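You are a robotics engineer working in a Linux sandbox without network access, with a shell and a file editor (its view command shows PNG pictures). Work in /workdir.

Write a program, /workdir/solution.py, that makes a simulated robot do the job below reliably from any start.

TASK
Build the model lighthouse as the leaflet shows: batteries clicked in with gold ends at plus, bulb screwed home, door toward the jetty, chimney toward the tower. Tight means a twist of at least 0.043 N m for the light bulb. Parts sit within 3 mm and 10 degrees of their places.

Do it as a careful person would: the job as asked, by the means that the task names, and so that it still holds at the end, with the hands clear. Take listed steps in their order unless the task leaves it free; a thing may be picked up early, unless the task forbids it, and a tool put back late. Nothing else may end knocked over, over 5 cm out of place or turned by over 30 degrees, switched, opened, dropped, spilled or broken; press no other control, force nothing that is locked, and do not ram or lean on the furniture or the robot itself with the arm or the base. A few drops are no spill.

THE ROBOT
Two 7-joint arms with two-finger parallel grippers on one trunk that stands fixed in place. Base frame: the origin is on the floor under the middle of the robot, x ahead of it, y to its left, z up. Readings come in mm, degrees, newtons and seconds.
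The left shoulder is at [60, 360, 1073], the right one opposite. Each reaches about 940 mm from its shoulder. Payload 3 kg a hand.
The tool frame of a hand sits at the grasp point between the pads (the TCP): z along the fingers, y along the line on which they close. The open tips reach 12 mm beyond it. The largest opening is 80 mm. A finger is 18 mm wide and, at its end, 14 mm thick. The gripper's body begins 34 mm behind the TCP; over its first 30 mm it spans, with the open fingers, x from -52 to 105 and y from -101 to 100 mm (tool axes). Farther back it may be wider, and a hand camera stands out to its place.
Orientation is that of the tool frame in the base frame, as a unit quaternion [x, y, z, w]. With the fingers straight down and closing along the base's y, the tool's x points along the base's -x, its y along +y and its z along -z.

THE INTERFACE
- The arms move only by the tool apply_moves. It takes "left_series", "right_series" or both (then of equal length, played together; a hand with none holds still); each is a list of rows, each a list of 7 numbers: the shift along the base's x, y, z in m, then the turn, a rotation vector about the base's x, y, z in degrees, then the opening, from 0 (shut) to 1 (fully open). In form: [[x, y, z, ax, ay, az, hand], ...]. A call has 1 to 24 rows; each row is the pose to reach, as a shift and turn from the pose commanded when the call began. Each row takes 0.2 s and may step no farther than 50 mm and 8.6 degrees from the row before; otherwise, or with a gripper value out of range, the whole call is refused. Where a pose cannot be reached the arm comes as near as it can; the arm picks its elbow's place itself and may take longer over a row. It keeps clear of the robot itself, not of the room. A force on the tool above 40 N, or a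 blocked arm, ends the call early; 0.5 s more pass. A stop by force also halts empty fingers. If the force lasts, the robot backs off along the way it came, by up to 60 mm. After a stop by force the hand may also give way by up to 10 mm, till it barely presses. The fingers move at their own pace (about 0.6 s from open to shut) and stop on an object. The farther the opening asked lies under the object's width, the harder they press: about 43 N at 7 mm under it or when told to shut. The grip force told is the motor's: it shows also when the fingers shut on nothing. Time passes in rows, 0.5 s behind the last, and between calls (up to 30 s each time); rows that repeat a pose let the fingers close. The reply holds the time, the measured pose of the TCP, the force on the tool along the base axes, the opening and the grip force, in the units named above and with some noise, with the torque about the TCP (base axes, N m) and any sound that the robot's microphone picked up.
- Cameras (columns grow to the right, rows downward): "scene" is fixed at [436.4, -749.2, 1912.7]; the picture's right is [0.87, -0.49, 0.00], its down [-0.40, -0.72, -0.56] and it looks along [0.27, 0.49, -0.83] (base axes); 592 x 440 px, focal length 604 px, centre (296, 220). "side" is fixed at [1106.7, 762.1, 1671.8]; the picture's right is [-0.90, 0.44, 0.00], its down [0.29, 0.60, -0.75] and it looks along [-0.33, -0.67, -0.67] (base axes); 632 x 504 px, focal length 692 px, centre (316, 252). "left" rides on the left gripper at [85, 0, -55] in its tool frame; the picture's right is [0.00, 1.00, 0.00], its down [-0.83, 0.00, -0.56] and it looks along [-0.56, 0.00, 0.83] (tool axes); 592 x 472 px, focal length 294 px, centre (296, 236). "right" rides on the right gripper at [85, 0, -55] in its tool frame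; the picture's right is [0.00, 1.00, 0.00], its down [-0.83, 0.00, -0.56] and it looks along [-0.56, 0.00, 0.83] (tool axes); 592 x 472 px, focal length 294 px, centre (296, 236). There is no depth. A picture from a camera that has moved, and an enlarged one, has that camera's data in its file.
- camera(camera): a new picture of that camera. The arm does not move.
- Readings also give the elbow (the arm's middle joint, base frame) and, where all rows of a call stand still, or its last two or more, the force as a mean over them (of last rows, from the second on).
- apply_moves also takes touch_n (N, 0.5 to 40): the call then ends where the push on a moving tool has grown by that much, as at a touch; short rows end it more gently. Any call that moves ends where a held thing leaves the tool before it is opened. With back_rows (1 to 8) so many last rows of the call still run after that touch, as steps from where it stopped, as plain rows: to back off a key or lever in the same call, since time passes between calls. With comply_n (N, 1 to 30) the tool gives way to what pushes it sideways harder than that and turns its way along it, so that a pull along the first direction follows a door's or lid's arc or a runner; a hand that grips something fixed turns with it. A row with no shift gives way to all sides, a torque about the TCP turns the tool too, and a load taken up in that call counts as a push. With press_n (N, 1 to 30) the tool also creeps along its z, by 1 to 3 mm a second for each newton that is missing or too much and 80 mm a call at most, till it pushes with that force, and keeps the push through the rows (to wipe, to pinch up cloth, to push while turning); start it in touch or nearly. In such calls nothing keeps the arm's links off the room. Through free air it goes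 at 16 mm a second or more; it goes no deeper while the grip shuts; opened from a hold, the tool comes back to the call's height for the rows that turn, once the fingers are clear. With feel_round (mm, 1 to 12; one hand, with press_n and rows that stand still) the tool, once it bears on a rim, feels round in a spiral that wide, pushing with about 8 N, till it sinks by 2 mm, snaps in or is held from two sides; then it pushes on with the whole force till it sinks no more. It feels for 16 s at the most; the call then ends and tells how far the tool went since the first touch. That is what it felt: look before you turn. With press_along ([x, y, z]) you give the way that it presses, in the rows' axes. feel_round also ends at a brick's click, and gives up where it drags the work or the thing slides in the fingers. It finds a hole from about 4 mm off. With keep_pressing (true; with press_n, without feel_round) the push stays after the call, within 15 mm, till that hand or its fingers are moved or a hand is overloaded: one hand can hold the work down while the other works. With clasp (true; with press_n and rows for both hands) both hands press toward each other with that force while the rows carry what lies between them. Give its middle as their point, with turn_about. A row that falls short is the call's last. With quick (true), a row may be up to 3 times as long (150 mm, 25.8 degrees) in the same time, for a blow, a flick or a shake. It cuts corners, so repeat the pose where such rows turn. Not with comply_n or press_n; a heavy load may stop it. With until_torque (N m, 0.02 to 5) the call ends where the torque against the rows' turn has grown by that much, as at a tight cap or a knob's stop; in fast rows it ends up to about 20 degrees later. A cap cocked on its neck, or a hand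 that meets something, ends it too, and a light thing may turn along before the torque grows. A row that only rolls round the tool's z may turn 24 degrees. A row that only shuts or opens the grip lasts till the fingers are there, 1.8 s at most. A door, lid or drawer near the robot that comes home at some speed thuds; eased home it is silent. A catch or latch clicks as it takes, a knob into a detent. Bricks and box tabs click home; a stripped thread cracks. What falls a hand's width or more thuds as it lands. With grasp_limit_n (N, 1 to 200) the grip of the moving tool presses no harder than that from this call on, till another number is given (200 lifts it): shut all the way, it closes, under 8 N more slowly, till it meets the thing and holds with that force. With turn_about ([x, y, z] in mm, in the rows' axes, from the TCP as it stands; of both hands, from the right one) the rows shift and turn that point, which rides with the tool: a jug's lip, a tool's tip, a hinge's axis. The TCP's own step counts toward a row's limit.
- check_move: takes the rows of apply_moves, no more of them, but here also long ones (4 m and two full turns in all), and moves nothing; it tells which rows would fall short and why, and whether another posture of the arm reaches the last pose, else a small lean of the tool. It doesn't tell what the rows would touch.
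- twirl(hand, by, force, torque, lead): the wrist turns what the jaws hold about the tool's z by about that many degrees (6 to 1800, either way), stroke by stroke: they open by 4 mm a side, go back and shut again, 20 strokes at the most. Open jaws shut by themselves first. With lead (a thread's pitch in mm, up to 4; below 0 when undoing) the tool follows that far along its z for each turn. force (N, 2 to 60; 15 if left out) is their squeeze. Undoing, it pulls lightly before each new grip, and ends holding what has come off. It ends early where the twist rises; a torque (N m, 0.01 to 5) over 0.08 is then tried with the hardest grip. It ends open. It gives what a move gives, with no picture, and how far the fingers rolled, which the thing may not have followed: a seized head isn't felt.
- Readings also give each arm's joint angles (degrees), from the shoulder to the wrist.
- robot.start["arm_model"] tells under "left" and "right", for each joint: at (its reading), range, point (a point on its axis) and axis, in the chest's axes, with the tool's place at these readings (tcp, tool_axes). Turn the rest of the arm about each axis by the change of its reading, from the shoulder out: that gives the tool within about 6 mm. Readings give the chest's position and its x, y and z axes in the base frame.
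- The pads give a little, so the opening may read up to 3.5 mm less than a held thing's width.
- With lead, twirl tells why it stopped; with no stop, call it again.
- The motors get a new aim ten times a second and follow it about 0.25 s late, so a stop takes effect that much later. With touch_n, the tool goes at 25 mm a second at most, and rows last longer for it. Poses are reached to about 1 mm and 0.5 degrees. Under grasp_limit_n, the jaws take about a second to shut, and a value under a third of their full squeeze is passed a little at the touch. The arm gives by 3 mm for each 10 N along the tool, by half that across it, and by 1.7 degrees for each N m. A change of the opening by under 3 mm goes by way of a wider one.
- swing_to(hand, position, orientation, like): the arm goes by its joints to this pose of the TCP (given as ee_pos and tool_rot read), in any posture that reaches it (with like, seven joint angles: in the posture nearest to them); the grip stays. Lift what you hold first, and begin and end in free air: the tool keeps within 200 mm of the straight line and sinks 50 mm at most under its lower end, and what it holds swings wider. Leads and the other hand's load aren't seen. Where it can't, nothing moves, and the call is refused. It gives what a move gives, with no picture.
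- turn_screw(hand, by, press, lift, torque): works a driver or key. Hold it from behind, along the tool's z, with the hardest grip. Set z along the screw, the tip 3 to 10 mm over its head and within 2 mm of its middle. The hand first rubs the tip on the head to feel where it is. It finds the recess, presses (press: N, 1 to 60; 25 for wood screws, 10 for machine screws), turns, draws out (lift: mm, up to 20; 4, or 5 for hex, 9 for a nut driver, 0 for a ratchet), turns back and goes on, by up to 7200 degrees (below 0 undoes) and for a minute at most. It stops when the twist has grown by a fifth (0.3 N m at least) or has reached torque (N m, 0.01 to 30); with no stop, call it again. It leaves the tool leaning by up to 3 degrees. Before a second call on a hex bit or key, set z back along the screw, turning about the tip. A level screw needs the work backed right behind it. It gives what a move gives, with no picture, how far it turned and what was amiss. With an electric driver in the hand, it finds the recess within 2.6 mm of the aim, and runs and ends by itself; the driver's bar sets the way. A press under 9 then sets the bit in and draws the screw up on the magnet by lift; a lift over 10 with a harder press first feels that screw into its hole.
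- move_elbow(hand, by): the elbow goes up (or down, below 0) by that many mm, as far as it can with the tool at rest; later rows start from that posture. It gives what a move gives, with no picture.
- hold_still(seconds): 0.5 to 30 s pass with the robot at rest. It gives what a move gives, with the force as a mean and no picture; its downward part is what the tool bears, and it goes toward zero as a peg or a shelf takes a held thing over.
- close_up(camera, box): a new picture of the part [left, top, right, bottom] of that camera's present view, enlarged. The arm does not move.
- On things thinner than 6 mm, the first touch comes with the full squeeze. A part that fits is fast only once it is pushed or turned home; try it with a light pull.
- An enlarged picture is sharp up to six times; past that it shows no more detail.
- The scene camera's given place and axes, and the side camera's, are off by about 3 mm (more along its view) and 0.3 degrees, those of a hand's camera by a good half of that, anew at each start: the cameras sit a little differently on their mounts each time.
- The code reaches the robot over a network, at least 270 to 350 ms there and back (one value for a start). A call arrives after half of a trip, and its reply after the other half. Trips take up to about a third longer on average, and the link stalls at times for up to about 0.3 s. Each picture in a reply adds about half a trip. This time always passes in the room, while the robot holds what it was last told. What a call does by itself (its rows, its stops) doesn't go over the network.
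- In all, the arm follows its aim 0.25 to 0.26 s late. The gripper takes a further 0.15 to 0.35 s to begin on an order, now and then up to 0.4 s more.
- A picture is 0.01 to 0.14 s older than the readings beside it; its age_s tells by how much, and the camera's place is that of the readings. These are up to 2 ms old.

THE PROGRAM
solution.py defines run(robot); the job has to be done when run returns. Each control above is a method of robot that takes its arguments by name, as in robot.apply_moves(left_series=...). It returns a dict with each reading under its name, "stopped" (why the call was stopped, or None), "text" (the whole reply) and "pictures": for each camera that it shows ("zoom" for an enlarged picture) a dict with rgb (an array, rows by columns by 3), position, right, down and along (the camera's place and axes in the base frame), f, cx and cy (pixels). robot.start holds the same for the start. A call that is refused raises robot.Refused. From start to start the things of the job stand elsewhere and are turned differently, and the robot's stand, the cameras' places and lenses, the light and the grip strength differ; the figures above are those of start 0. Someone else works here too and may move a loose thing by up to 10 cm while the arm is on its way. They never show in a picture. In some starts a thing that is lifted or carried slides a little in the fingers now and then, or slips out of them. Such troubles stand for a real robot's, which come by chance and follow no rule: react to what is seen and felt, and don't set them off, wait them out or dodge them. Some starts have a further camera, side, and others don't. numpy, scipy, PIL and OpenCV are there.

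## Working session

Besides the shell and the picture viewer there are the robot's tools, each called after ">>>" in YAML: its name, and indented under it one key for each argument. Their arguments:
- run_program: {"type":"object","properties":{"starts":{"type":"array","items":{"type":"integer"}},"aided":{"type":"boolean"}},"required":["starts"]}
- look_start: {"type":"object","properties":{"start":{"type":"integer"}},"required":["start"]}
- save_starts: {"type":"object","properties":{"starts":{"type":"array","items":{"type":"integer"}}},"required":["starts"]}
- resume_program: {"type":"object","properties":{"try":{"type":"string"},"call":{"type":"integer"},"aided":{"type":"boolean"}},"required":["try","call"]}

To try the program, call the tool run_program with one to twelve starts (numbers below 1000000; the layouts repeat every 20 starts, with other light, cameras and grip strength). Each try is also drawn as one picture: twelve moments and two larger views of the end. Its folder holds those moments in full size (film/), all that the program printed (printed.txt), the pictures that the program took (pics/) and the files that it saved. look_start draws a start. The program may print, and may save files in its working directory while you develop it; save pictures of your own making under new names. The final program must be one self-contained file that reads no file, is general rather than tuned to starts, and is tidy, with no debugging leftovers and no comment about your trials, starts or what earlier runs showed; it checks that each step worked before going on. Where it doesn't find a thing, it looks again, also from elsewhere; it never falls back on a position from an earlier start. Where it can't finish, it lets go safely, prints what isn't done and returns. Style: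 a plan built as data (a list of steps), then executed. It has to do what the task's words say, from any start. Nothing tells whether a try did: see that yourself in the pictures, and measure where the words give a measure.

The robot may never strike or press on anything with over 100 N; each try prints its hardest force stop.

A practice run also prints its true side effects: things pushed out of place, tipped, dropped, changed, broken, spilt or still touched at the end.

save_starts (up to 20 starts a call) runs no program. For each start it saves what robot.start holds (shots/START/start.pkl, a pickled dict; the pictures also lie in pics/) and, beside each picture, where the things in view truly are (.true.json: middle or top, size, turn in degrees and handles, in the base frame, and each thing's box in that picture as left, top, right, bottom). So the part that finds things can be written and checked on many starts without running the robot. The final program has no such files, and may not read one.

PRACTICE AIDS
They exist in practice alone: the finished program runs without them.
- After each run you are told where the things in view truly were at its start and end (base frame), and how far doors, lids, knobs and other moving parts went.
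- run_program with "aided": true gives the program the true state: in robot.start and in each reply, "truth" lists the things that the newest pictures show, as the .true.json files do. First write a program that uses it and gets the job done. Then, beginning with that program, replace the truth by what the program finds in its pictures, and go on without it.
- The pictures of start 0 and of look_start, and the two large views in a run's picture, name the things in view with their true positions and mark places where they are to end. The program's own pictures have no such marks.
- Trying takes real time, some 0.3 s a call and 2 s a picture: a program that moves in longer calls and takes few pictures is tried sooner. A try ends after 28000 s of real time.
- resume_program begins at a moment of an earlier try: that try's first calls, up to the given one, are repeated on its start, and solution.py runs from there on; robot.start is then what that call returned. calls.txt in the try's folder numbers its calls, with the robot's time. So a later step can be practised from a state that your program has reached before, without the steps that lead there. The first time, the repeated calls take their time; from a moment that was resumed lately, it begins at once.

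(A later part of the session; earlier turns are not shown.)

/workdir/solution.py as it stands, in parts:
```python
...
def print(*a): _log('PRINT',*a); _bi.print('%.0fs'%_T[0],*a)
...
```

>>> run_program:
  starts: [3017,4001,4102,4203,4304,4405,4506,4607,4708,4809,4911,5012]
  aided: true

```text
start 3017: the program ran to its end; ended at 1255 s after 486 calls; force stops 0; side effects: none; picture: runs/037_start3017/film.png
truly, at the start (base frame, mm): cottage middle [845.0, -290.0, 764.0], turned -90.0 degrees; cottage roof middle [755.0, -292.0, 768.0], turned -90.0 degrees; chimney middle [687.0, -355.0, 761.0], turned -90.0 degrees; jetty middle [683.0, -280.0, 754.0], turned -90.0 degrees; widest tower drum middle [850.0, 95.0, 760.0], turned -90.0 degrees; wide tower drum middle [760.0, 30.0, 760.0], turned -90.0 degrees; middling tower drum middle [825.0, 170.0, 760.0], turned -90.0 degrees; narrow tower drum middle [760.0, 108.0, 760.0], turned -90.0 degrees; narrowest tower drum middle [747.0, 175.0, 760.0], turned -90.0 degrees; gallery middle [850.0, 8.0, 755.0], turned -90.0 degrees; lantern middle [840.0, -390.0, 765.0], turned -90.0 degrees; lantern dome middle [765.0, -392.0, 766.0], turned -90.0 degrees; battery middle [690.0, 130.0, 756.0], turned -90.0 degrees; battery middle [690.0, 40.0, 756.0], turned -90.0 degrees; light bulb middle [695.0, -415.0, 766.0], turned -90.0 degrees; orange t-shirt middle [717.0, 315.0, 765.0]
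truly, at the end (base frame, mm): cottage middle [760.0, -162.0, 788.0], turned -90.0 degrees; cottage roof middle [760.0, -162.0, 818.0], turned -91.0 degrees; chimney middle [761.0, -145.0, 841.0], turned -91.0 degrees; jetty middle [691.0, -155.0, 763.0], turned -90.0 degrees; widest tower drum middle [761.0, -68.0, 784.0], turned -80.0 degrees; wide tower drum middle [761.0, -68.0, 808.0], turned -80.0 degrees; middling tower drum middle [761.0, -69.0, 832.0], turned -70.0 degrees; narrow tower drum middle [760.0, -68.0, 856.0], turned -160.0 degrees; narrowest tower drum middle [760.0, -68.0, 879.0], turned 165.0 degrees; gallery middle [761.0, -68.0, 899.0], turned -30.0 degrees; lantern middle [760.0, -68.0, 916.0], turned -20.0 degrees; lantern dome middle [760.0, -69.0, 945.0], turned 10.0 degrees; battery middle [772.0, -162.0, 782.0], turned -91.0 degrees; battery middle [748.0, -162.0, 782.0], turned -90.0 degrees; light bulb middle [761.0, -68.0, 909.0], turned 43.0 degrees; teal t-shirt middle [698.0, -555.0, 762.0]
636s middling drum, attempt 1: it isn't where it should be
1254s The lighthouse is built.

start 4001: the program ran to its end; ended at 1548 s after 538 calls; force stops 0; side effects: none; picture: runs/037_start4001/film.png
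truly, at the start (base frame, mm): cottage middle [845.0, -290.0, 764.0], turned -90.0 degrees; cottage roof middle [755.0, -292.0, 768.0], turned -90.0 degrees; chimney middle [687.0, -355.0, 761.0], turned -90.0 degrees; jetty middle [683.0, -280.0, 754.0], turned -90.0 degrees; widest tower drum middle [850.0, 95.0, 760.0], turned -90.0 degrees; wide tower drum middle [760.0, 30.0, 760.0], turned -90.0 degrees; middling tower drum middle [825.0, 170.0, 760.0], turned -90.0 degrees; narrow tower drum middle [760.0, 108.0, 760.0], turned -90.0 degrees; narrowest tower drum middle [747.0, 175.0, 760.0], turned -90.0 degrees; gallery middle [850.0, 8.0, 755.0], turned -90.0 degrees; lantern middle [840.0, -390.0, 765.0], turned -90.0 degrees; lantern dome middle [765.0, -392.0, 766.0], turned -90.0 degrees; battery middle [690.0, 130.0, 756.0], turned -90.0 degrees; battery middle [690.0, 40.0, 756.0], turned -90.0 degrees; light bulb middle [695.0, -415.0, 766.0], turned -90.0 degrees; orange t-shirt middle [717.0, 315.0, 765.0]
truly, at the end (base frame, mm): cottage middle [760.0, -163.0, 788.0], turned -90.0 degrees; cottage roof middle [760.0, -162.0, 818.0], turned -90.0 degrees; chimney middle [760.0, -144.0, 841.0], turned -90.0 degrees; jetty middle [690.0, -155.0, 763.0], turned -90.0 degrees; widest tower drum middle [760.0, -68.0, 784.0], turned -75.0 degrees; wide tower drum middle [760.0, -68.0, 808.0], turned -80.0 degrees; middling tower drum middle [760.0, -68.0, 832.0], turned -82.0 degrees; narrow tower drum middle [760.0, -69.0, 856.0], turned -171.0 degrees; narrowest tower drum middle [759.0, -69.0, 879.0], turned 160.0 degrees; gallery middle [760.0, -68.0, 899.0], turned -47.0 degrees; lantern middle [760.0, -68.0, 916.0], turned -150.0 degrees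; lantern dome middle [760.0, -68.0, 945.0], turned 20.0 degrees; battery middle [772.0, -163.0, 782.0], turned -90.0 degrees; battery middle [748.0, -163.0, 782.0], turned -92.0 degrees; light bulb middle [760.0, -68.0, 909.0], turned 43.0 degrees; teal t-shirt middle [698.0, -555.0, 762.0]
648s middling drum, attempt 1: it isn't where it should be
1122s lantern, attempt 1: the right arm stopped: stopped in row 1 (right hand): the held thing left the tool; the commanded pose is now the measured one
1548s The lighthouse is built.

start 4102: the program ran to its end; ended at 1610 s after 621 calls; force stops 0; side effects: none; picture: runs/037_start4102/film.png
truly, at the start (base frame, mm): cottage middle [845.0, -290.0, 764.0], turned -90.0 degrees; cottage roof middle [755.0, -292.0, 768.0], turned -90.0 degrees; chimney middle [687.0, -355.0, 761.0], turned -90.0 degrees; jetty middle [683.0, -280.0, 754.0], turned -90.0 degrees; widest tower drum middle [850.0, 95.0, 760.0], turned -90.0 degrees; wide tower drum middle [760.0, 30.0, 760.0], turned -90.0 degrees; middling tower drum middle [825.0, 170.0, 760.0], turned -90.0 degrees; narrow tower drum middle [760.0, 108.0, 760.0], turned -90.0 degrees; narrowest tower drum middle [747.0, 175.0, 760.0], turned -90.0 degrees; gallery middle [850.0, 8.0, 755.0], turned -90.0 degrees; lantern middle [840.0, -390.0, 765.0], turned -90.0 degrees; lantern dome middle [765.0, -392.0, 766.0], turned -90.0 degrees; battery middle [690.0, 130.0, 756.0], turned -90.0 degrees; battery middle [690.0, 40.0, 756.0], turned -90.0 degrees; light bulb middle [695.0, -415.0, 766.0], turned -90.0 degrees; orange t-shirt middle [717.0, 315.0, 765.0]
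truly, at the end (base frame, mm): cottage middle [759.0, -162.0, 788.0], turned -90.0 degrees; cottage roof middle [759.0, -162.0, 818.0], turned -90.0 degrees; chimney middle [759.0, -144.0, 841.0], turned -89.0 degrees; jetty middle [690.0, -155.0, 763.0], turned -90.0 degrees; widest tower drum middle [759.0, -68.0, 784.0], turned -79.0 degrees; wide tower drum middle [759.0, -68.0, 808.0], turned -71.0 degrees; middling tower drum middle [759.0, -68.0, 832.0], turned -140.0 degrees; narrow tower drum middle [759.0, -68.0, 856.0], turned -160.0 degrees; narrowest tower drum middle [759.0, -68.0, 879.0], turned 160.0 degrees; gallery middle [759.0, -68.0, 899.0], turned -67.0 degrees; lantern middle [760.0, -68.0, 916.0], turned 66.0 degrees; lantern dome middle [759.0, -68.0, 945.0], turned 10.0 degrees; battery middle [748.0, -162.0, 782.0], turned -90.0 degrees; battery middle [772.0, -162.0, 782.0], turned -90.0 degrees; light bulb middle [760.0, -68.0, 909.0], turned 41.0 degrees; teal t-shirt middle [698.0, -555.0, 762.0]
424s jetty, attempt 1: the right arm stopped: stopped in row 9 (right hand): the held thing left the tool; the commanded pose is now the measured one
775s wide drum, attempt 1: it isn't where it should be
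1072s gallery, attempt 1: the left arm stopped: stopped in row 3 (left hand): the held thing left the tool; the commanded pose is now the measured one
1380s lantern, attempt 1: the right arm stopped: stopped in row 8 (right hand): the held thing left the tool; the commanded pose is now the measured one
1609s The lighthouse is built.

start 4203: the program ran to its end; ended at 1309 s after 489 calls; force stops 0; side effects: none; picture: runs/037_start4203/film.png
truly, at the start (base frame, mm): cottage middle [845.0, -290.0, 764.0], turned -90.0 degrees; cottage roof middle [755.0, -292.0, 768.0], turned -90.0 degrees; chimney middle [687.0, -355.0, 761.0], turned -90.0 degrees; jetty middle [683.0, -280.0, 754.0], turned -90.0 degrees; widest tower drum middle [850.0, 95.0, 760.0], turned -90.0 degrees; wide tower drum middle [760.0, 30.0, 760.0], turned -90.0 degrees; middling tower drum middle [825.0, 170.0, 760.0], turned -90.0 degrees; narrow tower drum middle [760.0, 108.0, 760.0], turned -90.0 degrees; narrowest tower drum middle [747.0, 175.0, 760.0], turned -90.0 degrees; gallery middle [850.0, 8.0, 755.0], turned -90.0 degrees; lantern middle [840.0, -390.0, 765.0], turned -90.0 degrees; lantern dome middle [765.0, -392.0, 766.0], turned -90.0 degrees; battery middle [690.0, 130.0, 756.0], turned -90.0 degrees; battery middle [690.0, 40.0, 756.0], turned -90.0 degrees; light bulb middle [695.0, -415.0, 766.0], turned -90.0 degrees; model island middle [740.0, -120.0, 825.0], turned -90.0 degrees
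truly, at the end (base frame, mm): cottage middle [761.0, -163.0, 788.0], turned -90.0 degrees; cottage roof middle [761.0, -163.0, 818.0], turned -91.0 degrees; chimney middle [761.0, -145.0, 841.0], turned -91.0 degrees; jetty middle [690.0, -155.0, 763.0], turned -90.0 degrees; widest tower drum middle [761.0, -69.0, 784.0], turned -80.0 degrees; wide tower drum middle [761.0, -69.0, 808.0], turned -80.0 degrees; middling tower drum middle [761.0, -69.0, 832.0], turned -140.0 degrees; narrow tower drum middle [761.0, -69.0, 856.0], turned -170.0 degrees; narrowest tower drum middle [761.0, -68.0, 879.0], turned 159.0 degrees; gallery middle [761.0, -69.0, 899.0], turned -145.0 degrees; lantern middle [760.0, -69.0, 916.0], turned -90.0 degrees; lantern dome middle [760.0, -69.0, 945.0], turned 10.0 degrees; battery middle [772.0, -163.0, 782.0], turned -91.0 degrees; battery middle [748.0, -163.0, 782.0], turned -91.0 degrees; light bulb middle [760.0, -69.0, 909.0], turned 43.0 degrees; teal t-shirt middle [698.0, -555.0, 762.0]
794s gallery, attempt 1: the left arm stopped: stopped in row 3 (left hand): the held thing left the tool; the commanded pose is now the measured one
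893s gallery, attempt 2: it isn't where it should be
1309s The lighthouse is built.

start 4304: the program ran to its end; ended at 1479 s after 570 calls; force stops 0; side effects: none; picture: runs/037_start4304/film.png
truly, at the start (base frame, mm): cottage middle [845.0, -290.0, 764.0], turned -90.0 degrees; cottage roof middle [755.0, -292.0, 768.0], turned -90.0 degrees; chimney middle [687.0, -355.0, 761.0], turned -90.0 degrees; jetty middle [683.0, -280.0, 754.0], turned -90.0 degrees; widest tower drum middle [850.0, 95.0, 760.0], turned -90.0 degrees; wide tower drum middle [760.0, 30.0, 760.0], turned -90.0 degrees; middling tower drum middle [825.0, 170.0, 760.0], turned -90.0 degrees; narrow tower drum middle [760.0, 108.0, 760.0], turned -90.0 degrees; narrowest tower drum middle [747.0, 175.0, 760.0], turned -90.0 degrees; gallery middle [850.0, 8.0, 755.0], turned -90.0 degrees; lantern middle [840.0, -390.0, 765.0], turned -90.0 degrees; lantern dome middle [765.0, -392.0, 766.0], turned -90.0 degrees; battery middle [690.0, 130.0, 756.0], turned -90.0 degrees; battery middle [690.0, 40.0, 756.0], turned -90.0 degrees; light bulb middle [695.0, -415.0, 766.0], turned -90.0 degrees; orange t-shirt middle [717.0, 315.0, 765.0]
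truly, at the end (base frame, mm): cottage middle [760.0, -161.0, 788.0], turned -90.0 degrees; cottage roof middle [760.0, -162.0, 818.0], turned -90.0 degrees; chimney middle [760.0, -144.0, 841.0], turned -90.0 degrees; jetty middle [690.0, -155.0, 763.0], turned -90.0 degrees; widest tower drum middle [760.0, -68.0, 784.0], turned -80.0 degrees; wide tower drum middle [760.0, -68.0, 808.0], turned -79.0 degrees; middling tower drum middle [760.0, -68.0, 832.0], turned -140.0 degrees; narrow tower drum middle [761.0, -68.0, 856.0], turned -171.0 degrees; narrowest tower drum middle [760.0, -68.0, 879.0], turned 160.0 degrees; gallery middle [761.0, -68.0, 899.0], turned -74.0 degrees; lantern middle [760.0, -68.0, 916.0], turned -40.0 degrees; lantern dome middle [759.0, -68.0, 945.0], turned 10.0 degrees; battery middle [772.0, -162.0, 782.0], turned -90.0 degrees; battery middle [748.0, -162.0, 782.0], turned -91.0 degrees; light bulb middle [760.0, -68.0, 909.0], turned 43.0 degrees; teal t-shirt middle [698.0, -555.0, 762.0]
590s wide drum, attempt 1: the left arm stopped: stopped in row 12 (left hand): the held thing left the tool; the commanded pose is now the measured one
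873s gallery, attempt 1: the left arm stopped: stopped in row 3 (left hand): the held thing left the tool; the commanded pose is now the measured one
954s gallery, attempt 2: the left arm stopped: stopped in row 3 (left hand): the held thing left the tool; the commanded pose is now the measured one
1265s lantern, attempt 1: the right arm stopped: stopped in row 16 (right hand): the held thing left the tool; the commanded pose is now the measured one
1479s The lighthouse is built.

start 4405: the program ran to its end; ended at 1225 s after 471 calls; force stops 0; side effects: none; picture: runs/037_start4405/film.png
truly, at the start (base frame, mm): cottage middle [845.0, -290.0, 764.0], turned -90.0 degrees; cottage roof middle [755.0, -292.0, 768.0], turned -90.0 degrees; chimney middle [687.0, -355.0, 761.0], turned -90.0 degrees; jetty middle [683.0, -280.0, 754.0], turned -90.0 degrees; widest tower drum middle [850.0, 95.0, 760.0], turned -90.0 degrees; wide tower drum middle [760.0, 30.0, 760.0], turned -90.0 degrees; middling tower drum middle [825.0, 170.0, 760.0], turned -90.0 degrees; narrow tower drum middle [760.0, 108.0, 760.0], turned -90.0 degrees; narrowest tower drum middle [747.0, 175.0, 760.0], turned -90.0 degrees; gallery middle [850.0, 8.0, 755.0], turned -90.0 degrees; lantern middle [840.0, -390.0, 765.0], turned -90.0 degrees; lantern dome middle [765.0, -392.0, 766.0], turned -90.0 degrees; battery middle [690.0, 130.0, 756.0], turned -90.0 degrees; battery middle [690.0, 40.0, 756.0], turned -90.0 degrees; light bulb middle [695.0, -415.0, 766.0], turned -90.0 degrees; orange t-shirt middle [717.0, 315.0, 765.0]
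truly, at the end (base frame, mm): cottage middle [760.0, -162.0, 788.0], turned -91.0 degrees; cottage roof middle [760.0, -162.0, 818.0], turned -91.0 degrees; chimney middle [760.0, -144.0, 841.0], turned -91.0 degrees; jetty middle [691.0, -154.0, 763.0], turned -91.0 degrees; widest tower drum middle [761.0, -69.0, 784.0], turned -79.0 degrees; wide tower drum middle [761.0, -68.0, 808.0], turned -71.0 degrees; middling tower drum middle [761.0, -69.0, 832.0], turned -143.0 degrees; narrow tower drum middle [761.0, -69.0, 856.0], turned -134.0 degrees; narrowest tower drum middle [761.0, -69.0, 879.0], turned 158.0 degrees; gallery middle [761.0, -69.0, 899.0], turned -65.0 degrees; lantern middle [760.0, -68.0, 916.0], turned -93.0 degrees; lantern dome middle [760.0, -68.0, 945.0], turned 10.0 degrees; battery middle [771.0, -163.0, 782.0], turned -92.0 degrees; battery middle [747.0, -162.0, 782.0], turned -91.0 degrees; light bulb middle [761.0, -69.0, 909.0], turned 42.0 degrees; teal t-shirt middle [698.0, -555.0, 762.0]
661s narrow drum, attempt 1: it isn't where it should be
1225s The lighthouse is built.

start 4506: the program ran to its end; ended at 1254 s after 495 calls; force stops 0; side effects: none; picture: runs/037_start4506/film.png
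truly, at the start (base frame, mm): cottage middle [845.0, -290.0, 764.0], turned -90.0 degrees; cottage roof middle [755.0, -292.0, 768.0], turned -90.0 degrees; chimney middle [687.0, -355.0, 761.0], turned -90.0 degrees; jetty middle [683.0, -280.0, 754.0], turned -90.0 degrees; widest tower drum middle [850.0, 95.0, 760.0], turned -90.0 degrees; wide tower drum middle [760.0, 30.0, 760.0], turned -90.0 degrees; middling tower drum middle [825.0, 170.0, 760.0], turned -90.0 degrees; narrow tower drum middle [760.0, 108.0, 760.0], turned -90.0 degrees; narrowest tower drum middle [747.0, 175.0, 760.0], turned -90.0 degrees; gallery middle [850.0, 8.0, 755.0], turned -90.0 degrees; lantern middle [840.0, -390.0, 765.0], turned -90.0 degrees; lantern dome middle [765.0, -392.0, 766.0], turned -90.0 degrees; battery middle [690.0, 130.0, 756.0], turned -90.0 degrees; battery middle [690.0, 40.0, 756.0], turned -90.0 degrees; light bulb middle [695.0, -415.0, 766.0], turned -90.0 degrees; model island middle [740.0, -120.0, 825.0], turned -90.0 degrees
truly, at the end (base frame, mm): cottage middle [760.0, -162.0, 788.0], turned -90.0 degrees; cottage roof middle [760.0, -161.0, 818.0], turned -90.0 degrees; chimney middle [760.0, -144.0, 841.0], turned -90.0 degrees; jetty middle [690.0, -155.0, 763.0], turned -90.0 degrees; widest tower drum middle [760.0, -68.0, 784.0], turned -79.0 degrees; wide tower drum middle [759.0, -67.0, 808.0], turned -80.0 degrees; middling tower drum middle [759.0, -67.0, 832.0], turned -140.0 degrees; narrow tower drum middle [760.0, -68.0, 856.0], turned -171.0 degrees; narrowest tower drum middle [760.0, -68.0, 879.0], turned 159.0 degrees; gallery middle [760.0, -68.0, 899.0], turned -75.0 degrees; lantern middle [760.0, -68.0, 916.0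], turned -91.0 degrees; lantern dome middle [759.0, -67.0, 945.0], turned 10.0 degrees; battery middle [748.0, -162.0, 782.0], turned -89.0 degrees; battery middle [772.0, -162.0, 782.0], turned -91.0 degrees; light bulb middle [760.0, -68.0, 909.0], turned 43.0 degrees; teal t-shirt middle [698.0, -555.0, 762.0]
854s gallery, attempt 1: it isn't where it should be
1254s The lighthouse is built.

start 4607: the program ran to its end; ended at 1330 s after 537 calls; force stops 0; side effects: none; picture: runs/037_start4607/film.png
truly, at the start (base frame, mm): cottage middle [845.0, -290.0, 764.0], turned -90.0 degrees; cottage roof middle [755.0, -292.0, 768.0], turned -90.0 degrees; chimney middle [687.0, -355.0, 761.0], turned -90.0 degrees; jetty middle [683.0, -280.0, 754.0], turned -90.0 degrees; widest tower drum middle [850.0, 95.0, 760.0], turned -90.0 degrees; wide tower drum middle [760.0, 30.0, 760.0], turned -90.0 degrees; middling tower drum middle [825.0, 170.0, 760.0], turned -90.0 degrees; narrow tower drum middle [760.0, 108.0, 760.0], turned -90.0 degrees; narrowest tower drum middle [747.0, 175.0, 760.0], turned -90.0 degrees; gallery middle [850.0, 8.0, 755.0], turned -90.0 degrees; lantern middle [840.0, -390.0, 765.0], turned -90.0 degrees; lantern dome middle [765.0, -392.0, 766.0], turned -90.0 degrees; battery middle [690.0, 130.0, 756.0], turned -90.0 degrees; battery middle [690.0, 40.0, 756.0], turned -90.0 degrees; light bulb middle [695.0, -415.0, 766.0], turned -90.0 degrees; orange t-shirt middle [717.0, 315.0, 765.0]
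truly, at the end (base frame, mm): cottage middle [760.0, -162.0, 788.0], turned -90.0 degrees; cottage roof middle [759.0, -161.0, 818.0], turned -90.0 degrees; chimney middle [760.0, -143.0, 841.0], turned -90.0 degrees; jetty middle [690.0, -155.0, 763.0], turned -90.0 degrees; widest tower drum middle [761.0, -69.0, 784.0], turned -80.0 degrees; wide tower drum middle [761.0, -69.0, 808.0], turned -80.0 degrees; middling tower drum middle [760.0, -69.0, 832.0], turned -141.0 degrees; narrow tower drum middle [761.0, -69.0, 856.0], turned -161.0 degrees; narrowest tower drum middle [761.0, -69.0, 879.0], turned 159.0 degrees; gallery middle [761.0, -69.0, 899.0], turned -76.0 degrees; lantern middle [760.0, -68.0, 916.0], turned -20.0 degrees; lantern dome middle [759.0, -68.0, 945.0], turned 10.0 degrees; battery middle [771.0, -163.0, 782.0], turned -91.0 degrees; battery middle [747.0, -163.0, 782.0], turned -90.0 degrees; light bulb middle [760.0, -69.0, 909.0], turned 42.0 degrees; teal t-shirt middle [698.0, -555.0, 762.0]
311s battery, attempt 1: the right arm stopped: stopped in row 13 (right hand): the held thing left the tool; the commanded pose is now the measured one
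1329s The lighthouse is built.

start 4708: the program ran to its end; ended at 1223 s after 460 calls; force stops 0; side effects: none; picture: runs/037_start4708/film.png
truly, at the start (base frame, mm): cottage middle [845.0, -290.0, 764.0], turned -90.0 degrees; cottage roof middle [755.0, -292.0, 768.0], turned -90.0 degrees; chimney middle [687.0, -355.0, 761.0], turned -90.0 degrees; jetty middle [683.0, -280.0, 754.0], turned -90.0 degrees; widest tower drum middle [850.0, 95.0, 760.0], turned -90.0 degrees; wide tower drum middle [760.0, 30.0, 760.0], turned -90.0 degrees; middling tower drum middle [825.0, 170.0, 760.0], turned -90.0 degrees; narrow tower drum middle [760.0, 108.0, 760.0], turned -90.0 degrees; narrowest tower drum middle [747.0, 175.0, 760.0], turned -90.0 degrees; gallery middle [850.0, 8.0, 755.0], turned -90.0 degrees; lantern middle [840.0, -390.0, 765.0], turned -90.0 degrees; lantern dome middle [765.0, -392.0, 766.0], turned -90.0 degrees; battery middle [690.0, 130.0, 756.0], turned -90.0 degrees; battery middle [690.0, 40.0, 756.0], turned -90.0 degrees; light bulb middle [695.0, -415.0, 766.0], turned -90.0 degrees; orange t-shirt middle [717.0, 315.0, 765.0]
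truly, at the end (base frame, mm): cottage middle [760.0, -162.0, 788.0], turned -90.0 degrees; cottage roof middle [760.0, -163.0, 818.0], turned -90.0 degrees; chimney middle [760.0, -145.0, 841.0], turned -90.0 degrees; jetty middle [690.0, -155.0, 763.0], turned -90.0 degrees; widest tower drum middle [760.0, -68.0, 784.0], turned -80.0 degrees; wide tower drum middle [760.0, -68.0, 808.0], turned -80.0 degrees; middling tower drum middle [760.0, -68.0, 832.0], turned -140.0 degrees; narrow tower drum middle [760.0, -68.0, 856.0], turned -161.0 degrees; narrowest tower drum middle [760.0, -69.0, 879.0], turned 159.0 degrees; gallery middle [761.0, -69.0, 899.0], turned -79.0 degrees; lantern middle [759.0, -69.0, 916.0], turned -20.0 degrees; lantern dome middle [760.0, -68.0, 945.0], turned 10.0 degrees; battery middle [771.0, -163.0, 782.0], turned -89.0 degrees; battery middle [747.0, -162.0, 782.0], turned -89.0 degrees; light bulb middle [760.0, -68.0, 909.0], turned 41.0 degrees; teal t-shirt middle [698.0, -555.0, 762.0]
788s gallery, attempt 1: the left arm stopped: stopped in row 3 (left hand): the held thing left the tool; the commanded pose is now the measured one
1223s The lighthouse is built.

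start 4809: the program ran to its end; ended at 1182 s after 457 calls; force stops 0; side effects: none; picture: runs/037_start4809/film.png
truly, at the start (base frame, mm): cottage middle [845.0, -290.0, 764.0], turned -90.0 degrees; cottage roof middle [755.0, -292.0, 768.0], turned -90.0 degrees; chimney middle [687.0, -355.0, 761.0], turned -90.0 degrees; jetty middle [683.0, -280.0, 754.0], turned -90.0 degrees; widest tower drum middle [850.0, 95.0, 760.0], turned -90.0 degrees; wide tower drum middle [760.0, 30.0, 760.0], turned -90.0 degrees; middling tower drum middle [825.0, 170.0, 760.0], turned -90.0 degrees; narrow tower drum middle [760.0, 108.0, 760.0], turned -90.0 degrees; narrowest tower drum middle [747.0, 175.0, 760.0], turned -90.0 degrees; gallery middle [850.0, 8.0, 755.0], turned -90.0 degrees; lantern middle [840.0, -390.0, 765.0], turned -90.0 degrees; lantern dome middle [765.0, -392.0, 766.0], turned -90.0 degrees; battery middle [690.0, 130.0, 756.0], turned -90.0 degrees; battery middle [690.0, 40.0, 756.0], turned -90.0 degrees; light bulb middle [695.0, -415.0, 766.0], turned -90.0 degrees; orange t-shirt middle [717.0, 315.0, 765.0]
truly, at the end (base frame, mm): cottage middle [760.0, -163.0, 788.0], turned -91.0 degrees; cottage roof middle [761.0, -163.0, 818.0], turned -91.0 degrees; chimney middle [761.0, -145.0, 841.0], turned -91.0 degrees; jetty middle [690.0, -155.0, 763.0], turned -91.0 degrees; widest tower drum middle [760.0, -69.0, 784.0], turned -80.0 degrees; wide tower drum middle [760.0, -69.0, 808.0], turned -80.0 degrees; middling tower drum middle [760.0, -68.0, 832.0], turned -141.0 degrees; narrow tower drum middle [760.0, -69.0, 856.0], turned -170.0 degrees; narrowest tower drum middle [760.0, -69.0,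 879.0], turned 173.0 degrees; gallery middle [760.0, -68.0, 899.0], turned -33.0 degrees; lantern middle [760.0, -68.0, 916.0], turned -19.0 degrees; lantern dome middle [760.0, -68.0, 945.0], turned 10.0 degrees; battery middle [772.0, -163.0, 782.0], turned -91.0 degrees; battery middle [748.0, -163.0, 782.0], turned -91.0 degrees; light bulb middle [761.0, -69.0, 909.0], turned 43.0 degrees; teal t-shirt middle [698.0, -555.0, 762.0]
1182s The lighthouse is built.

start 4911: the program ran to its end; ended at 1378 s after 528 calls; force stops 0; side effects: none; picture: runs/037_start4911/film.png
truly, at the start (base frame, mm): cottage middle [845.0, -290.0, 764.0], turned -90.0 degrees; cottage roof middle [755.0, -292.0, 768.0], turned -90.0 degrees; chimney middle [687.0, -355.0, 761.0], turned -90.0 degrees; jetty middle [683.0, -280.0, 754.0], turned -90.0 degrees; widest tower drum middle [850.0, 95.0, 760.0], turned -90.0 degrees; wide tower drum middle [760.0, 30.0, 760.0], turned -90.0 degrees; middling tower drum middle [825.0, 170.0, 760.0], turned -90.0 degrees; narrow tower drum middle [760.0, 108.0, 760.0], turned -90.0 degrees; narrowest tower drum middle [747.0, 175.0, 760.0], turned -90.0 degrees; gallery middle [850.0, 8.0, 755.0], turned -90.0 degrees; lantern middle [840.0, -390.0, 765.0], turned -90.0 degrees; lantern dome middle [765.0, -392.0, 766.0], turned -90.0 degrees; battery middle [690.0, 130.0, 756.0], turned -90.0 degrees; battery middle [690.0, 40.0, 756.0], turned -90.0 degrees; light bulb middle [695.0, -415.0, 766.0], turned -90.0 degrees; teal t-shirt middle [698.0, -555.0, 762.0]
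truly, at the end (base frame, mm): cottage middle [759.0, -163.0, 788.0], turned -90.0 degrees; cottage roof middle [760.0, -163.0, 818.0], turned -90.0 degrees; chimney middle [760.0, -145.0, 841.0], turned -91.0 degrees; jetty middle [690.0, -156.0, 763.0], turned -90.0 degrees; widest tower drum middle [760.0, -69.0, 784.0], turned -80.0 degrees; wide tower drum middle [760.0, -69.0, 808.0], turned -80.0 degrees; middling tower drum middle [760.0, -69.0, 832.0], turned -142.0 degrees; narrow tower drum middle [760.0, -69.0, 856.0], turned -171.0 degrees; narrowest tower drum middle [760.0, -69.0, 879.0], turned 159.0 degrees; gallery middle [760.0, -69.0, 899.0], turned -65.0 degrees; lantern middle [760.0, -68.0, 916.0], turned -90.0 degrees; lantern dome middle [759.0, -68.0, 945.0], turned 10.0 degrees; battery middle [772.0, -163.0, 782.0], turned -91.0 degrees; battery middle [748.0, -163.0, 782.0], turned -90.0 degrees; light bulb middle [760.0, -68.0, 909.0], turned 43.0 degrees; teal t-shirt middle [698.0, -555.0, 762.0]
458s roof, attempt 1: it isn't where it should be
735s middling drum, attempt 1: the left arm stopped: stopped in row 8 (left hand): the held thing left the tool; the commanded pose is now the measured one
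1378s The lighthouse is built.

start 5012: the program ran to its end; ended at 1183 s after 451 calls; force stops 0; side effects: none; picture: runs/037_start5012/film.png
truly, at the start (base frame, mm): cottage middle [845.0, -290.0, 764.0], turned -90.0 degrees; cottage roof middle [755.0, -292.0, 768.0], turned -90.0 degrees; chimney middle [687.0, -355.0, 761.0], turned -90.0 degrees; jetty middle [683.0, -280.0, 754.0], turned -90.0 degrees; widest tower drum middle [850.0, 95.0, 760.0], turned -90.0 degrees; wide tower drum middle [760.0, 30.0, 760.0], turned -90.0 degrees; middling tower drum middle [825.0, 170.0, 760.0], turned -90.0 degrees; narrow tower drum middle [760.0, 108.0, 760.0], turned -90.0 degrees; narrowest tower drum middle [747.0, 175.0, 760.0], turned -90.0 degrees; gallery middle [850.0, 8.0, 755.0], turned -90.0 degrees; lantern middle [840.0, -390.0, 765.0], turned -90.0 degrees; lantern dome middle [765.0, -392.0, 766.0], turned -90.0 degrees; battery middle [690.0, 130.0, 756.0], turned -90.0 degrees; battery middle [690.0, 40.0, 756.0], turned -90.0 degrees; light bulb middle [695.0, -415.0, 766.0], turned -90.0 degrees; orange t-shirt middle [717.0, 315.0, 765.0]
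truly, at the end (base frame, mm): cottage middle [760.0, -162.0, 788.0], turned -91.0 degrees; cottage roof middle [760.0, -162.0, 818.0], turned -91.0 degrees; chimney middle [760.0, -144.0, 841.0], turned -90.0 degrees; jetty middle [691.0, -155.0, 763.0], turned -90.0 degrees; widest tower drum middle [760.0, -69.0, 784.0], turned -80.0 degrees; wide tower drum middle [760.0, -68.0, 808.0], turned -81.0 degrees; middling tower drum middle [760.0, -68.0, 832.0], turned -141.0 degrees; narrow tower drum middle [760.0, -68.0, 856.0], turned -171.0 degrees; narrowest tower drum middle [761.0, -68.0, 879.0], turned 159.0 degrees; gallery middle [760.0, -69.0, 899.0], turned -75.0 degrees; lantern middle [760.0, -68.0, 916.0], turned -20.0 degrees; lantern dome middle [759.0, -67.0, 945.0], turned 10.0 degrees; battery middle [748.0, -162.0, 782.0], turned -90.0 degrees; light bulb middle [760.0, -68.0, 909.0], turned 43.0 degrees; teal t-shirt middle [698.0, -555.0, 762.0]; orange t-shirt middle [717.0, 315.0, 765.0]
426s roof, attempt 1: it isn't where it should be
1183s The lighthouse is built.
```

```bash
cd /workdir && cat build.sh && ./build.sh && wc -l solution.py && python3 -c "import ast;ast.parse(open('solution.py').read());print('ok')" && grep -n -i -E "hook|truth|debug|open\(|pickle|imwrite|\.save|trial|start [0-9]|run [0-9]" solution.py | head -30
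```

```text
#!/bin/bash
cd /workdir; cat src/[1-9]_*.py > solution.py
for f in "$@"; do cat dev/$f.py >> solution.py; done
python3 -c "import solution" && wc -l solution.py
1860 solution.py
1860 solution.py
ok
```

```bash
cd /workdir && sed -n 1,420p solution.py
```

```text
"""Builds the model lighthouse of the leaflet.

The parts are found in the hand cameras' pictures by fitting edge models of them. PLAN lists
the leaflet's steps; for each, a grasp is planned, the part is fetched and set in its seat,
and the result is checked. Lengths are in mm, angles in degrees, poses are 4x4 matrices.
"""
import itertools
from collections import Counter
from contextlib import suppress
from copy import copy
from dataclasses import dataclass, field, replace
from functools import cache, partial

import cv2
import numpy as np
from numpy.linalg import inv, norm
from scipy.ndimage import maximum_filter1d
from scipy.optimize import least_squares
from scipy.sparse.csgraph import dijkstra
from scipy.spatial import ConvexHull, KDTree
from scipy.spatial.transform import Rotation

UP = np.array([0.0, 0.0, 1.0])
EDGE_SPACING = 1.5      # of the points along the edges of a shape


class Trouble(Exception):
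    """Something did not go as meant; the message says what was seen or felt."""


# ---------------------------------------------------------------- geometry

def frame(at=(0, 0, 0), turn=(0, 0, 0)):
    """The pose at a point, turned by a rotation vector."""
    pose = np.eye(4)
    pose[:3, :3] = Rotation.from_rotvec(turn, degrees=True).as_matrix()
    pose[:3, 3] = at
    return pose


def spin(angle):
    return frame(turn=(0, 0, angle))


@cache
def spins(count):
    return np.array([spin(360 * k / count) for k in range(count)])


def raised(pose, height):
    return frame((0, 0, height)) @ pose


def apply(pose, points):
    return np.asarray(points) @ pose[:3, :3].T + pose[:3, 3]


def lowest(poses, points):
    """For each of the poses, the height of the lowest of the points given in its frame."""
    return (poses[..., 2, :3] @ np.transpose(points)).min(-1) + poses[..., 2, 3]


def turn_between(start, end):
    return Rotation.from_matrix(end[:3, :3] @ start[:3, :3].T).as_rotvec(degrees=True)


def tilt_of(pose):
    return np.degrees(np.arccos(np.clip(pose[2, 2], -1, 1)))


def unit(vectors):
    return vectors / (norm(vectors, axis=-1, keepdims=True) + 1e-9)


def dot(a, b):
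    return (a * b).sum(-1)


def heading(vector):
    return np.degrees(np.arctan2(vector[1], vector[0]))


def wrap(angle):
    return (angle + 180) % 360 - 180


def rect(length, width, z, x=0, y=0):
    corners = ((-1, -1), (1, -1), (1, 1), (-1, 1))
    return [(x + i * length / 2, y + j * width / 2, z) for i, j in corners]


def ring(diameter, z, x=0, y=0, sides=32):
    angles = np.arange(sides) * 2 * np.pi / sides
    return [(x + diameter / 2 * np.cos(a), y + diameter / 2 * np.sin(a), z) for a in angles]


def block(length, width, bottom, top, x=0, y=0):
    return rect(length, width, bottom, x, y) + rect(length, width, top, x, y)


def lathe(*profile, x=0, y=0, sides=32):
    """A round solid through rings given as (diameter, height)."""
    return [point for diameter, z in profile for point in ring(diameter, z, x, y, sides)]


class Shape:
    """Convex solids, and outlines marked on them as (corners, normal of the face)."""

    def __init__(self, solids, marks=(), see_through=False):
        self.faces, edges = [], []
        for corners in map(np.array, solids):
            hull = ConvexHull(corners)
            if not see_through:
                self.faces.append(np.unique(hull.equations.round(5), axis=0))
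            for i, (triangle, neighbours) in enumerate(zip(hull.simplices, hull.neighbors)):
                for k, j in enumerate(neighbours):
                    n, m = hull.equations[[i, j], :3]
                    if i < j and n @ m < 0.9999:
                        edges.append((*corners[np.delete(triangle, k)], n, m, n @ m < 0.68))
        for outline, normal in marks:
            path = np.array(outline + outline[:len(outline) > 2], float)
            edges += [(a, b, normal, normal, True) for a, b in zip(path, path[1:])]
        samples = []
        for a, b, n, m, sharp in edges:
            count = max(1, round(norm(b - a) / EDGE_SPACING))
            samples += [np.r_[a + (b - a) * (i + 0.5) / count, (b - a) / norm(b - a), n, m, sharp]
                        for i in range(count)]
        self.samples = np.array(samples)
        points = self.samples[:, :3]
        self.cloud = points[np.unique((points / 4).round(), axis=0, return_index=True)[1]]
        self.low, self.high = points.min(0), points.max(0)
        self.middle = (self.low + self.high) / 2
        self.radius = norm(points - self.middle, axis=1).max()

    def hides(self, eye, points):
        """Which of the points lie behind or within the solids, seen from the eye."""
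        hidden = np.zeros(len(points), bool)
        for faces in self.faces:
            at_point = points @ faces[:, :3].T + faces[:, 3] + 0.05
            at_eye = faces[:, :3] @ eye + faces[:, 3] + 0.05
            with np.errstate(divide="ignore", invalid="ignore"):
                crossing = at_point / (at_point - at_eye)
            enters = np.where(at_point > 0, np.where(at_eye > 0, 2, crossing), 0).max(1)
            leaves = np.where((at_eye > 0) & (at_point <= 0), crossing, 1).min(1)
            hidden |= enters < leaves
        return hidden

    def edges(self, eye):
        """Points on the edges and silhouettes visible from the eye, and their directions."""
        rows = self.samples
        to_eye = eye - rows[:, :3]
        one, other = (to_eye * rows[:, 6:9]).sum(1) > 0, (to_eye * rows[:, 9:12]).sum(1) > 0
        rows = rows[(one != other) | (one & other & (rows[:, 12] > 0))]
        rows = rows[~self.hides(eye, rows[:, :3])]
        return rows[:, :3], rows[:, 3:6]


# ---------------------------------------------------------------- the kit

# Ranges of hue (degrees), saturation, and brightness against the picture's median.
COLOURS = {
    "red": ((-15, 12), (0.55, 1), (0.1, 9)),
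    "gold": ((30, 62), (0.57, 1), (0.3, 9)),
    "wood": ((16, 55), (0.15, 0.65), (0.25, 9)),
    "green": ((110, 172), (0.3, 1), (0.05, 9)),
    "blue": ((195, 250), (0.28, 1), (0.05, 9)),
    "white": ((-15, 345), (0, 0.26), (0.55, 9)),
    "grey": ((-15, 345), (0, 0.26), (0.2, 9)),
    "black": ((-15, 345), (0, 1), (0, 0.55)),
}

UPRIGHT, OVERTURNED, ON_ITS_SIDE = (0, 0, 0), (0, 180, 0), (0, 90, 0)


@dataclass(frozen=True)
class Grip:
    """A way to hold an upright part, in the part's frame."""
    width: float
    low: float          # height of the fingers' lowest corner
    across: float = 90  # direction in which the fingers close
    aside: float = 0    # shift from the part's middle in that direction
    gap: float = 16     # how much wider the fingers come down
    lean: float = 33    # how far the hand may lean
    cost: float = 0
    risk: float = 0     # the further cost of relying on it all the way to the seat

    def fits(self, opening):
        return max(self.width - 4.5, 1.5) < opening < self.width + 1.5


@dataclass(frozen=True, eq=False)
class Kind:
    """A kind of part. Its frame sits in the middle of its underside."""
    name: str
    shape: Shape
    paint: list                 # (colour, points on its surface)
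    grips: list = ()
    lies: tuple = (UPRIGHT,)    # the turns in which it can lie on the bare board
    symmetry: int = 0           # in how many turns about z it looks the same; 0 if it is round
    squeeze: float = 30         # in N
    stand: Shape = None         # what it lies in when it is laid out
    berths: tuple = ()          # where along that stand's x it can be laid down

    def ready(self):
        """Its pose over the board when it is laid out."""
        return frame((0, 0, -self.stand.low[2] if self.stand else 0))

    def lying(self, turn):
        """Its pose when, turned like that, it touches a level surface around the origin."""
        x, y, _ = apply(turn, self.shape.middle)
        return frame((-x, -y, -apply(turn, self.shape.cloud)[:, 2].min())) @ turn

    def attitudes(self):
        return [self.lying(frame(turn=turn)) for turn in self.lies]

    def alike(self, pose):
        """In how many turns about the vertical it looks as in that pose; 0 for all."""
        return self.symmetry if abs(pose[2, 2]) > 0.99 else 1

    def turns(self, pose):
        """The poses that can't be told from that one."""
        return pose @ spins(self.symmetry or 36)

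    def colours_from(self, eye):
        """The painted points that are in plain sight from an eye given in the part's frame."""
        eyes = eye + 0.08 * norm(eye) * np.array([(1, 0, 0), (-1, 0, 0), (0, 1, 0), (0, -1, 0)])
        for colour, points in self.paint:
            points = np.array(points, float)
            hidden = np.any([self.shape.hides(e, points + 3 * (e - points) / norm(e))
                             for e in eyes], axis=0)
            if not hidden.all():
                yield colour, points[~hidden]


def dots(diameter, z, x=0, y=0):
    return ring(diameter, z, x, y, sides=8)


def along_x(points, height):
    """Lays what was turned about z along x, with its axis at that height."""
    return [(z, x, y + height) for x, y, z in points]


def drum(name, size, colour):
    top = size - 4.8
    shape = Shape([lathe((size, 0), (top, 24))], [(ring(15.2, 24), UP), (ring(15.2, 0), -UP)])
    paint = [(colour, dots(top - 7, 24) + dots(23, 24) + dots(size - 2.4, 12) + dots(30, 0))]
    return Kind(name, shape, paint, [Grip(size - 2.5, 11)], (UPRIGHT, (0, 95.7, 0), OVERTURNED))


def cross(x, y, z):
    arm = [(4.5, 1.2, 0), (1.2, 1.2, 0), (1.2, 4.5, 0)]
    return [tuple(p) for k in range(4) for p in apply(frame((x, y, z), (0, 0, 90 * k)), arm)]


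def wall_mark(left, right, bottom, top):
    corners = ((left, bottom), (right, bottom), (right, top), (left, top))
    return [(x, -28, z) for x, z in corners], (0, -1, 0)


POST, HOLDER, BAYS = (-52, 20), (42, 20), (8, 32)
ROCK_TOP = [(75.5, -16), (-9.5, -25.6), (-68, -19.9), (-85.5, 1.3), (-87, 33), (-68, 57),
            (16.8, 60.9), (81.4, 53.6), (85.3, 10)]

ISLAND = Kind(
    "island",
    Shape([block(183.7, 135.9, 0, 9.3),
           [(x * k, (y - 19.6) * j + 19.6, z) for x, y in ROCK_TOP
            for k, j, z in ((1, 1, 24), (1.031, 1.049, 9))],
           block(60, 45, 24, 27.3, *HOLDER),
           *([(HOLDER[0] + end * x, y, z) for y in (-2, 42)
              for x, z in ((26, 27.3), (30, 27.3), (30, 39), (28, 39))] for end in (-1, 1)),
           *(block(8, 3, 27.3, 34.3, HOLDER[0], y + side) for y in BAYS for side in (-8.8, 8.8)),
           *(lathe((5, 9), (5, 16), (2, 20), x=x, y=-49, sides=12) for x in (10, 60)),
           lathe((14, 24), (14, 151.5), (12, 154), x=POST[0], y=POST[1])],
          [(ring(10.6, 154, *POST), UP),
           *((cross(HOLDER[0] + 18, y, 27.3), UP) for y in BAYS),
           *((rect(9, 2.4, 27.3, HOLDER[0] - 18, y), UP) for y in BAYS)]),
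    [("blue", [(x, y, 9) for x in (-80, -45, -10, 35, 80) for y in (-58, -40)]),
     ("grey", rect(50, 40, 24, -30, 18) + rect(20, 60, 24, -10, 18))],
    symmetry=1)

BATTERY = Kind(
    "battery",
    Shape([along_x(lathe((13.2, -24.6), (14.2, -24), (14.2, 23.5), (13.2, 24.1)), 7.1),
           along_x(lathe((5, 22), (5, 25.2), sides=12), 7.1)],
          [(along_x(ring(14.2, 9, sides=24) * 2, 7.1)[k:k + 2],
            along_x(ring(2, 0, sides=24), 0)[k]) for k in range(24)]),
    [("blue", rect(20, 7, 13.3, -7) + rect(7, 7, 13.3, -7)), ("gold", rect(6, 6, 13.6, 16.5))],
    [Grip(14.2, 1.5, gap=14, lean=15), Grip(14.2, 3.8, gap=14, lean=8, cost=7, risk=20),
     Grip(49.8, 4.5, across=0, aside=0.3, gap=14, risk=np.inf)],
    symmetry=1, stand=Shape([block(30, 19, -0.4, 2.4)]), berths=(-29, 29))

JETTY = Kind(
    "jetty",
    Shape([block(74, 24, 0, 13)]),
    [("wood", block(55, 14, 0, 13) + block(18, 14, 0, 13))],
    [Grip(74, 3, across=0), Grip(24, 3, cost=3)], (UPRIGHT, (90, 0, 0), OVERTURNED), symmetry=2)

COTTAGE = Kind(
    "cottage",
    Shape([block(70, 4.2, 0, 32, y=-25.9), block(70, 4.2, 0, 32, y=25.9),
           block(4, 56, 0, 32, x=-33), block(4, 56, 0, 32, x=33)],
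          [wall_mark(14, 26, 1, 24), wall_mark(-9, 3, 15.5, 24), wall_mark(-27, -15, 15.5, 24)]),
    [("white", block(66, 52, 0, 32) + block(22, 52, 0, 32) + block(66, 18, 0, 32)),
     ("green", [(x, -28, z) for x in (18, 22) for z in (9, 12, 15)]),
     ("grey", [(x, 28, z) for x in (-18, -22) for z in (9, 12, 15)])],
    [Grip(56, 14), Grip(70, 14, across=0, cost=3),
     *(Grip(4.2, 19, across, aside, cost=5, risk=10)
       for across, aside in ((90, 25.9), (90, -25.9), (0, 33), (0, -33)))],
    (UPRIGHT, ON_ITS_SIDE, (0, -90, 0), (90, 0, 0), (-90, 0, 0), OVERTURNED),
    symmetry=1, squeeze=20)

ROOF = Kind(
    "roof",
    Shape([block(76, 58, 6, 15) + rect(60, 16.5, 30),
           block(5, 5, 30, 37.5, x=-18) + rect(2, 2, 40, x=-18)]),
    [("red", rect(68, 48, 18.6) + rect(20, 48, 18.6) + rect(8, 6, 30, 18)),
     ("wood", rect(1.5, 1.5, 40, -18))],
    [Grip(58, 7.5), Grip(76, 7.5, across=0, cost=5)], symmetry=1)

CHIMNEY = Kind(
    "chimney",
    Shape([block(14, 14, 0, 20), lathe((8, 20), (7, 26), sides=20)]),
    [("black", rect(2.5, 2.5, 26) + dots(7.5, 23)),
     ("wood", rect(10.5, 10.5, 20) + ring(14, 10, sides=4))],
    [Grip(14, 9)], (UPRIGHT, ON_ITS_SIDE), symmetry=4, squeeze=20)

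DRUMS = [drum(name, 58 - 4.8 * k, ("red", "white")[k % 2]) for k, name in enumerate(
    ("widest drum", "wide drum", "middling drum", "narrow drum", "narrowest drum"))]

GALLERY = Kind(
    "gallery",
    Shape([lathe((54, 0), (54, 15))], [(ring(44, 15), UP), (ring(15.2, 0), -UP)]),
    [("black", dots(49, 15) + dots(36, 15) + dots(54, 7) + dots(40, 0))],
    [Grip(54, 3), Grip(6, 8.5, aside=23.7, gap=12, cost=3, risk=np.inf)],
    (UPRIGHT, ON_ITS_SIDE, OVERTURNED))

BULB = Kind(
    "bulb",
    Shape([lathe((13, 9.5), (17.8, 12), (17.9, 23.6), (14.4, 27.7), (7.5, 30.5), sides=24),
           lathe((4, 0), (9.4, 1.6), (9.4, 10), sides=16)]),
    [("white", dots(10, 29.5) + dots(16.5, 25.2))],
    [Grip(18, 15, lean=0)], (UPRIGHT, ON_ITS_SIDE, (0, 70, 0)), squeeze=10,
    stand=Shape([lathe((34, -3), (34, 9))]), berths=(0,))

LANTERN = Kind(
    "lantern",
    Shape([lathe((38, 0), (38, 34))],
          [(ring(32, 34), UP), (ring(32, 0), UP), (ring(38, 0), UP)], see_through=True),
    [], [Grip(38, 15)], (UPRIGHT, ON_ITS_SIDE), squeeze=10)

DOME = Kind(
    "dome",
    Shape([lathe((43.6, 7.7), (43.6, 16.4), (6.1, 30.2)),
           lathe((6.1, 30.2), (8.1, 33.2), (3.8, 37), sides=16), lathe((28, 0), (31, 7.7))]),
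    [("green", dots(32, 20.7) + dots(43.6, 12) + dots(37, 7.7)), ("gold", rect(2, 2, 37))],
    [Grip(43.6, 6.5)], (UPRIGHT, (0, 134, 0), ON_ITS_SIDE), squeeze=20)

# In the order of the search: the faint ones last, when the others' places are ruled out.
KINDS = [DOME, *DRUMS, GALLERY, ROOF, BATTERY, BULB, CHIMNEY, COTTAGE, JETTY, LANTERN]


# ---------------------------------------------------------------- sight

FINGERTIPS_SLOPE = 0.27     # how far under a hand camera's axis the fingers come into sight

# How far from a shape's edges those of the picture are looked for, in each round of a fit.
NEAR, FAR = (2, 1.4, 1, 0.6, 0.4), (6, 4, 3, 2, 1, 0.6, 0.4)


def thinned(rows, count):
    return rows[np.linspace(0, len(rows) - 1, count).astype(int)]


def white_balance(picture):
    """The gains of red, green and blue that make the palest parts of a picture neutral."""
    pixels = picture["rgb"][picture["rgb"].max(2) < 250]
    paleness = pixels.min(1)
    white = np.median(pixels[paleness >= np.quantile(paleness, 0.85)], axis=0)
    return white.mean() / white


class View:
    """A picture and the pose of its camera. Screens are (shape, pose) that may hide things."""

    def __init__(self, picture, gains, pose, screens=()):
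        self.pose, self.screens = pose, list(screens)
        self.f, self.centre = picture["f"], np.array([picture["cx"], picture["cy"]]) - 0.5
        self.image = cv2.GaussianBlur((gains * picture["rgb"]).astype(np.float32), (0, 0), 0.8)
        self.size = np.array(self.image.shape[1::-1])
        hue, saturation, value = cv2.split(cv2.cvtColor(self.image, cv2.COLOR_RGB2HSV))
        self.tones = (hue + 15) % 360 - 15, saturation, value / np.quantile(value, 0.6)

    def pixels(self, seen):
        """Where points given in the camera's frame appear."""
        return self.centre + self.f * seen[..., :2] / np.maximum(seen[..., 2:], 1)

    def inside(self, pixels, margin=3):
        return ((pixels > margin) & (pixels < self.size - 1 - margin)).all(-1)

    def sample(self, image, pixels):
        return cv2.remap(image, pixels.astype(np.float32), None, cv2.INTER_LINEAR)

    def index(self, pixels):
        whole = np.clip(pixels + 0.5, 0, self.size - 1).astype(int)
        return whole[..., 1], whole[..., 0]

    def mask(self, colour):
        within = [(low <= tone) & (tone <= high)
                  for tone, (low, high) in zip(self.tones, COLOURS[colour])]
        return np.all(within, axis=0).astype(np.float32)

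    def shows(self, seen):
        """Which points, given in the camera's frame, are in the picture and not screened."""
        shown = self.inside(self.pixels(seen))
        for shape, pose in self.screens:
            into = inv(pose) @ self.pose
            shown[shown] = ~shape.hides(into[:3, 3], apply(into, seen[shown]))
        return shown
```

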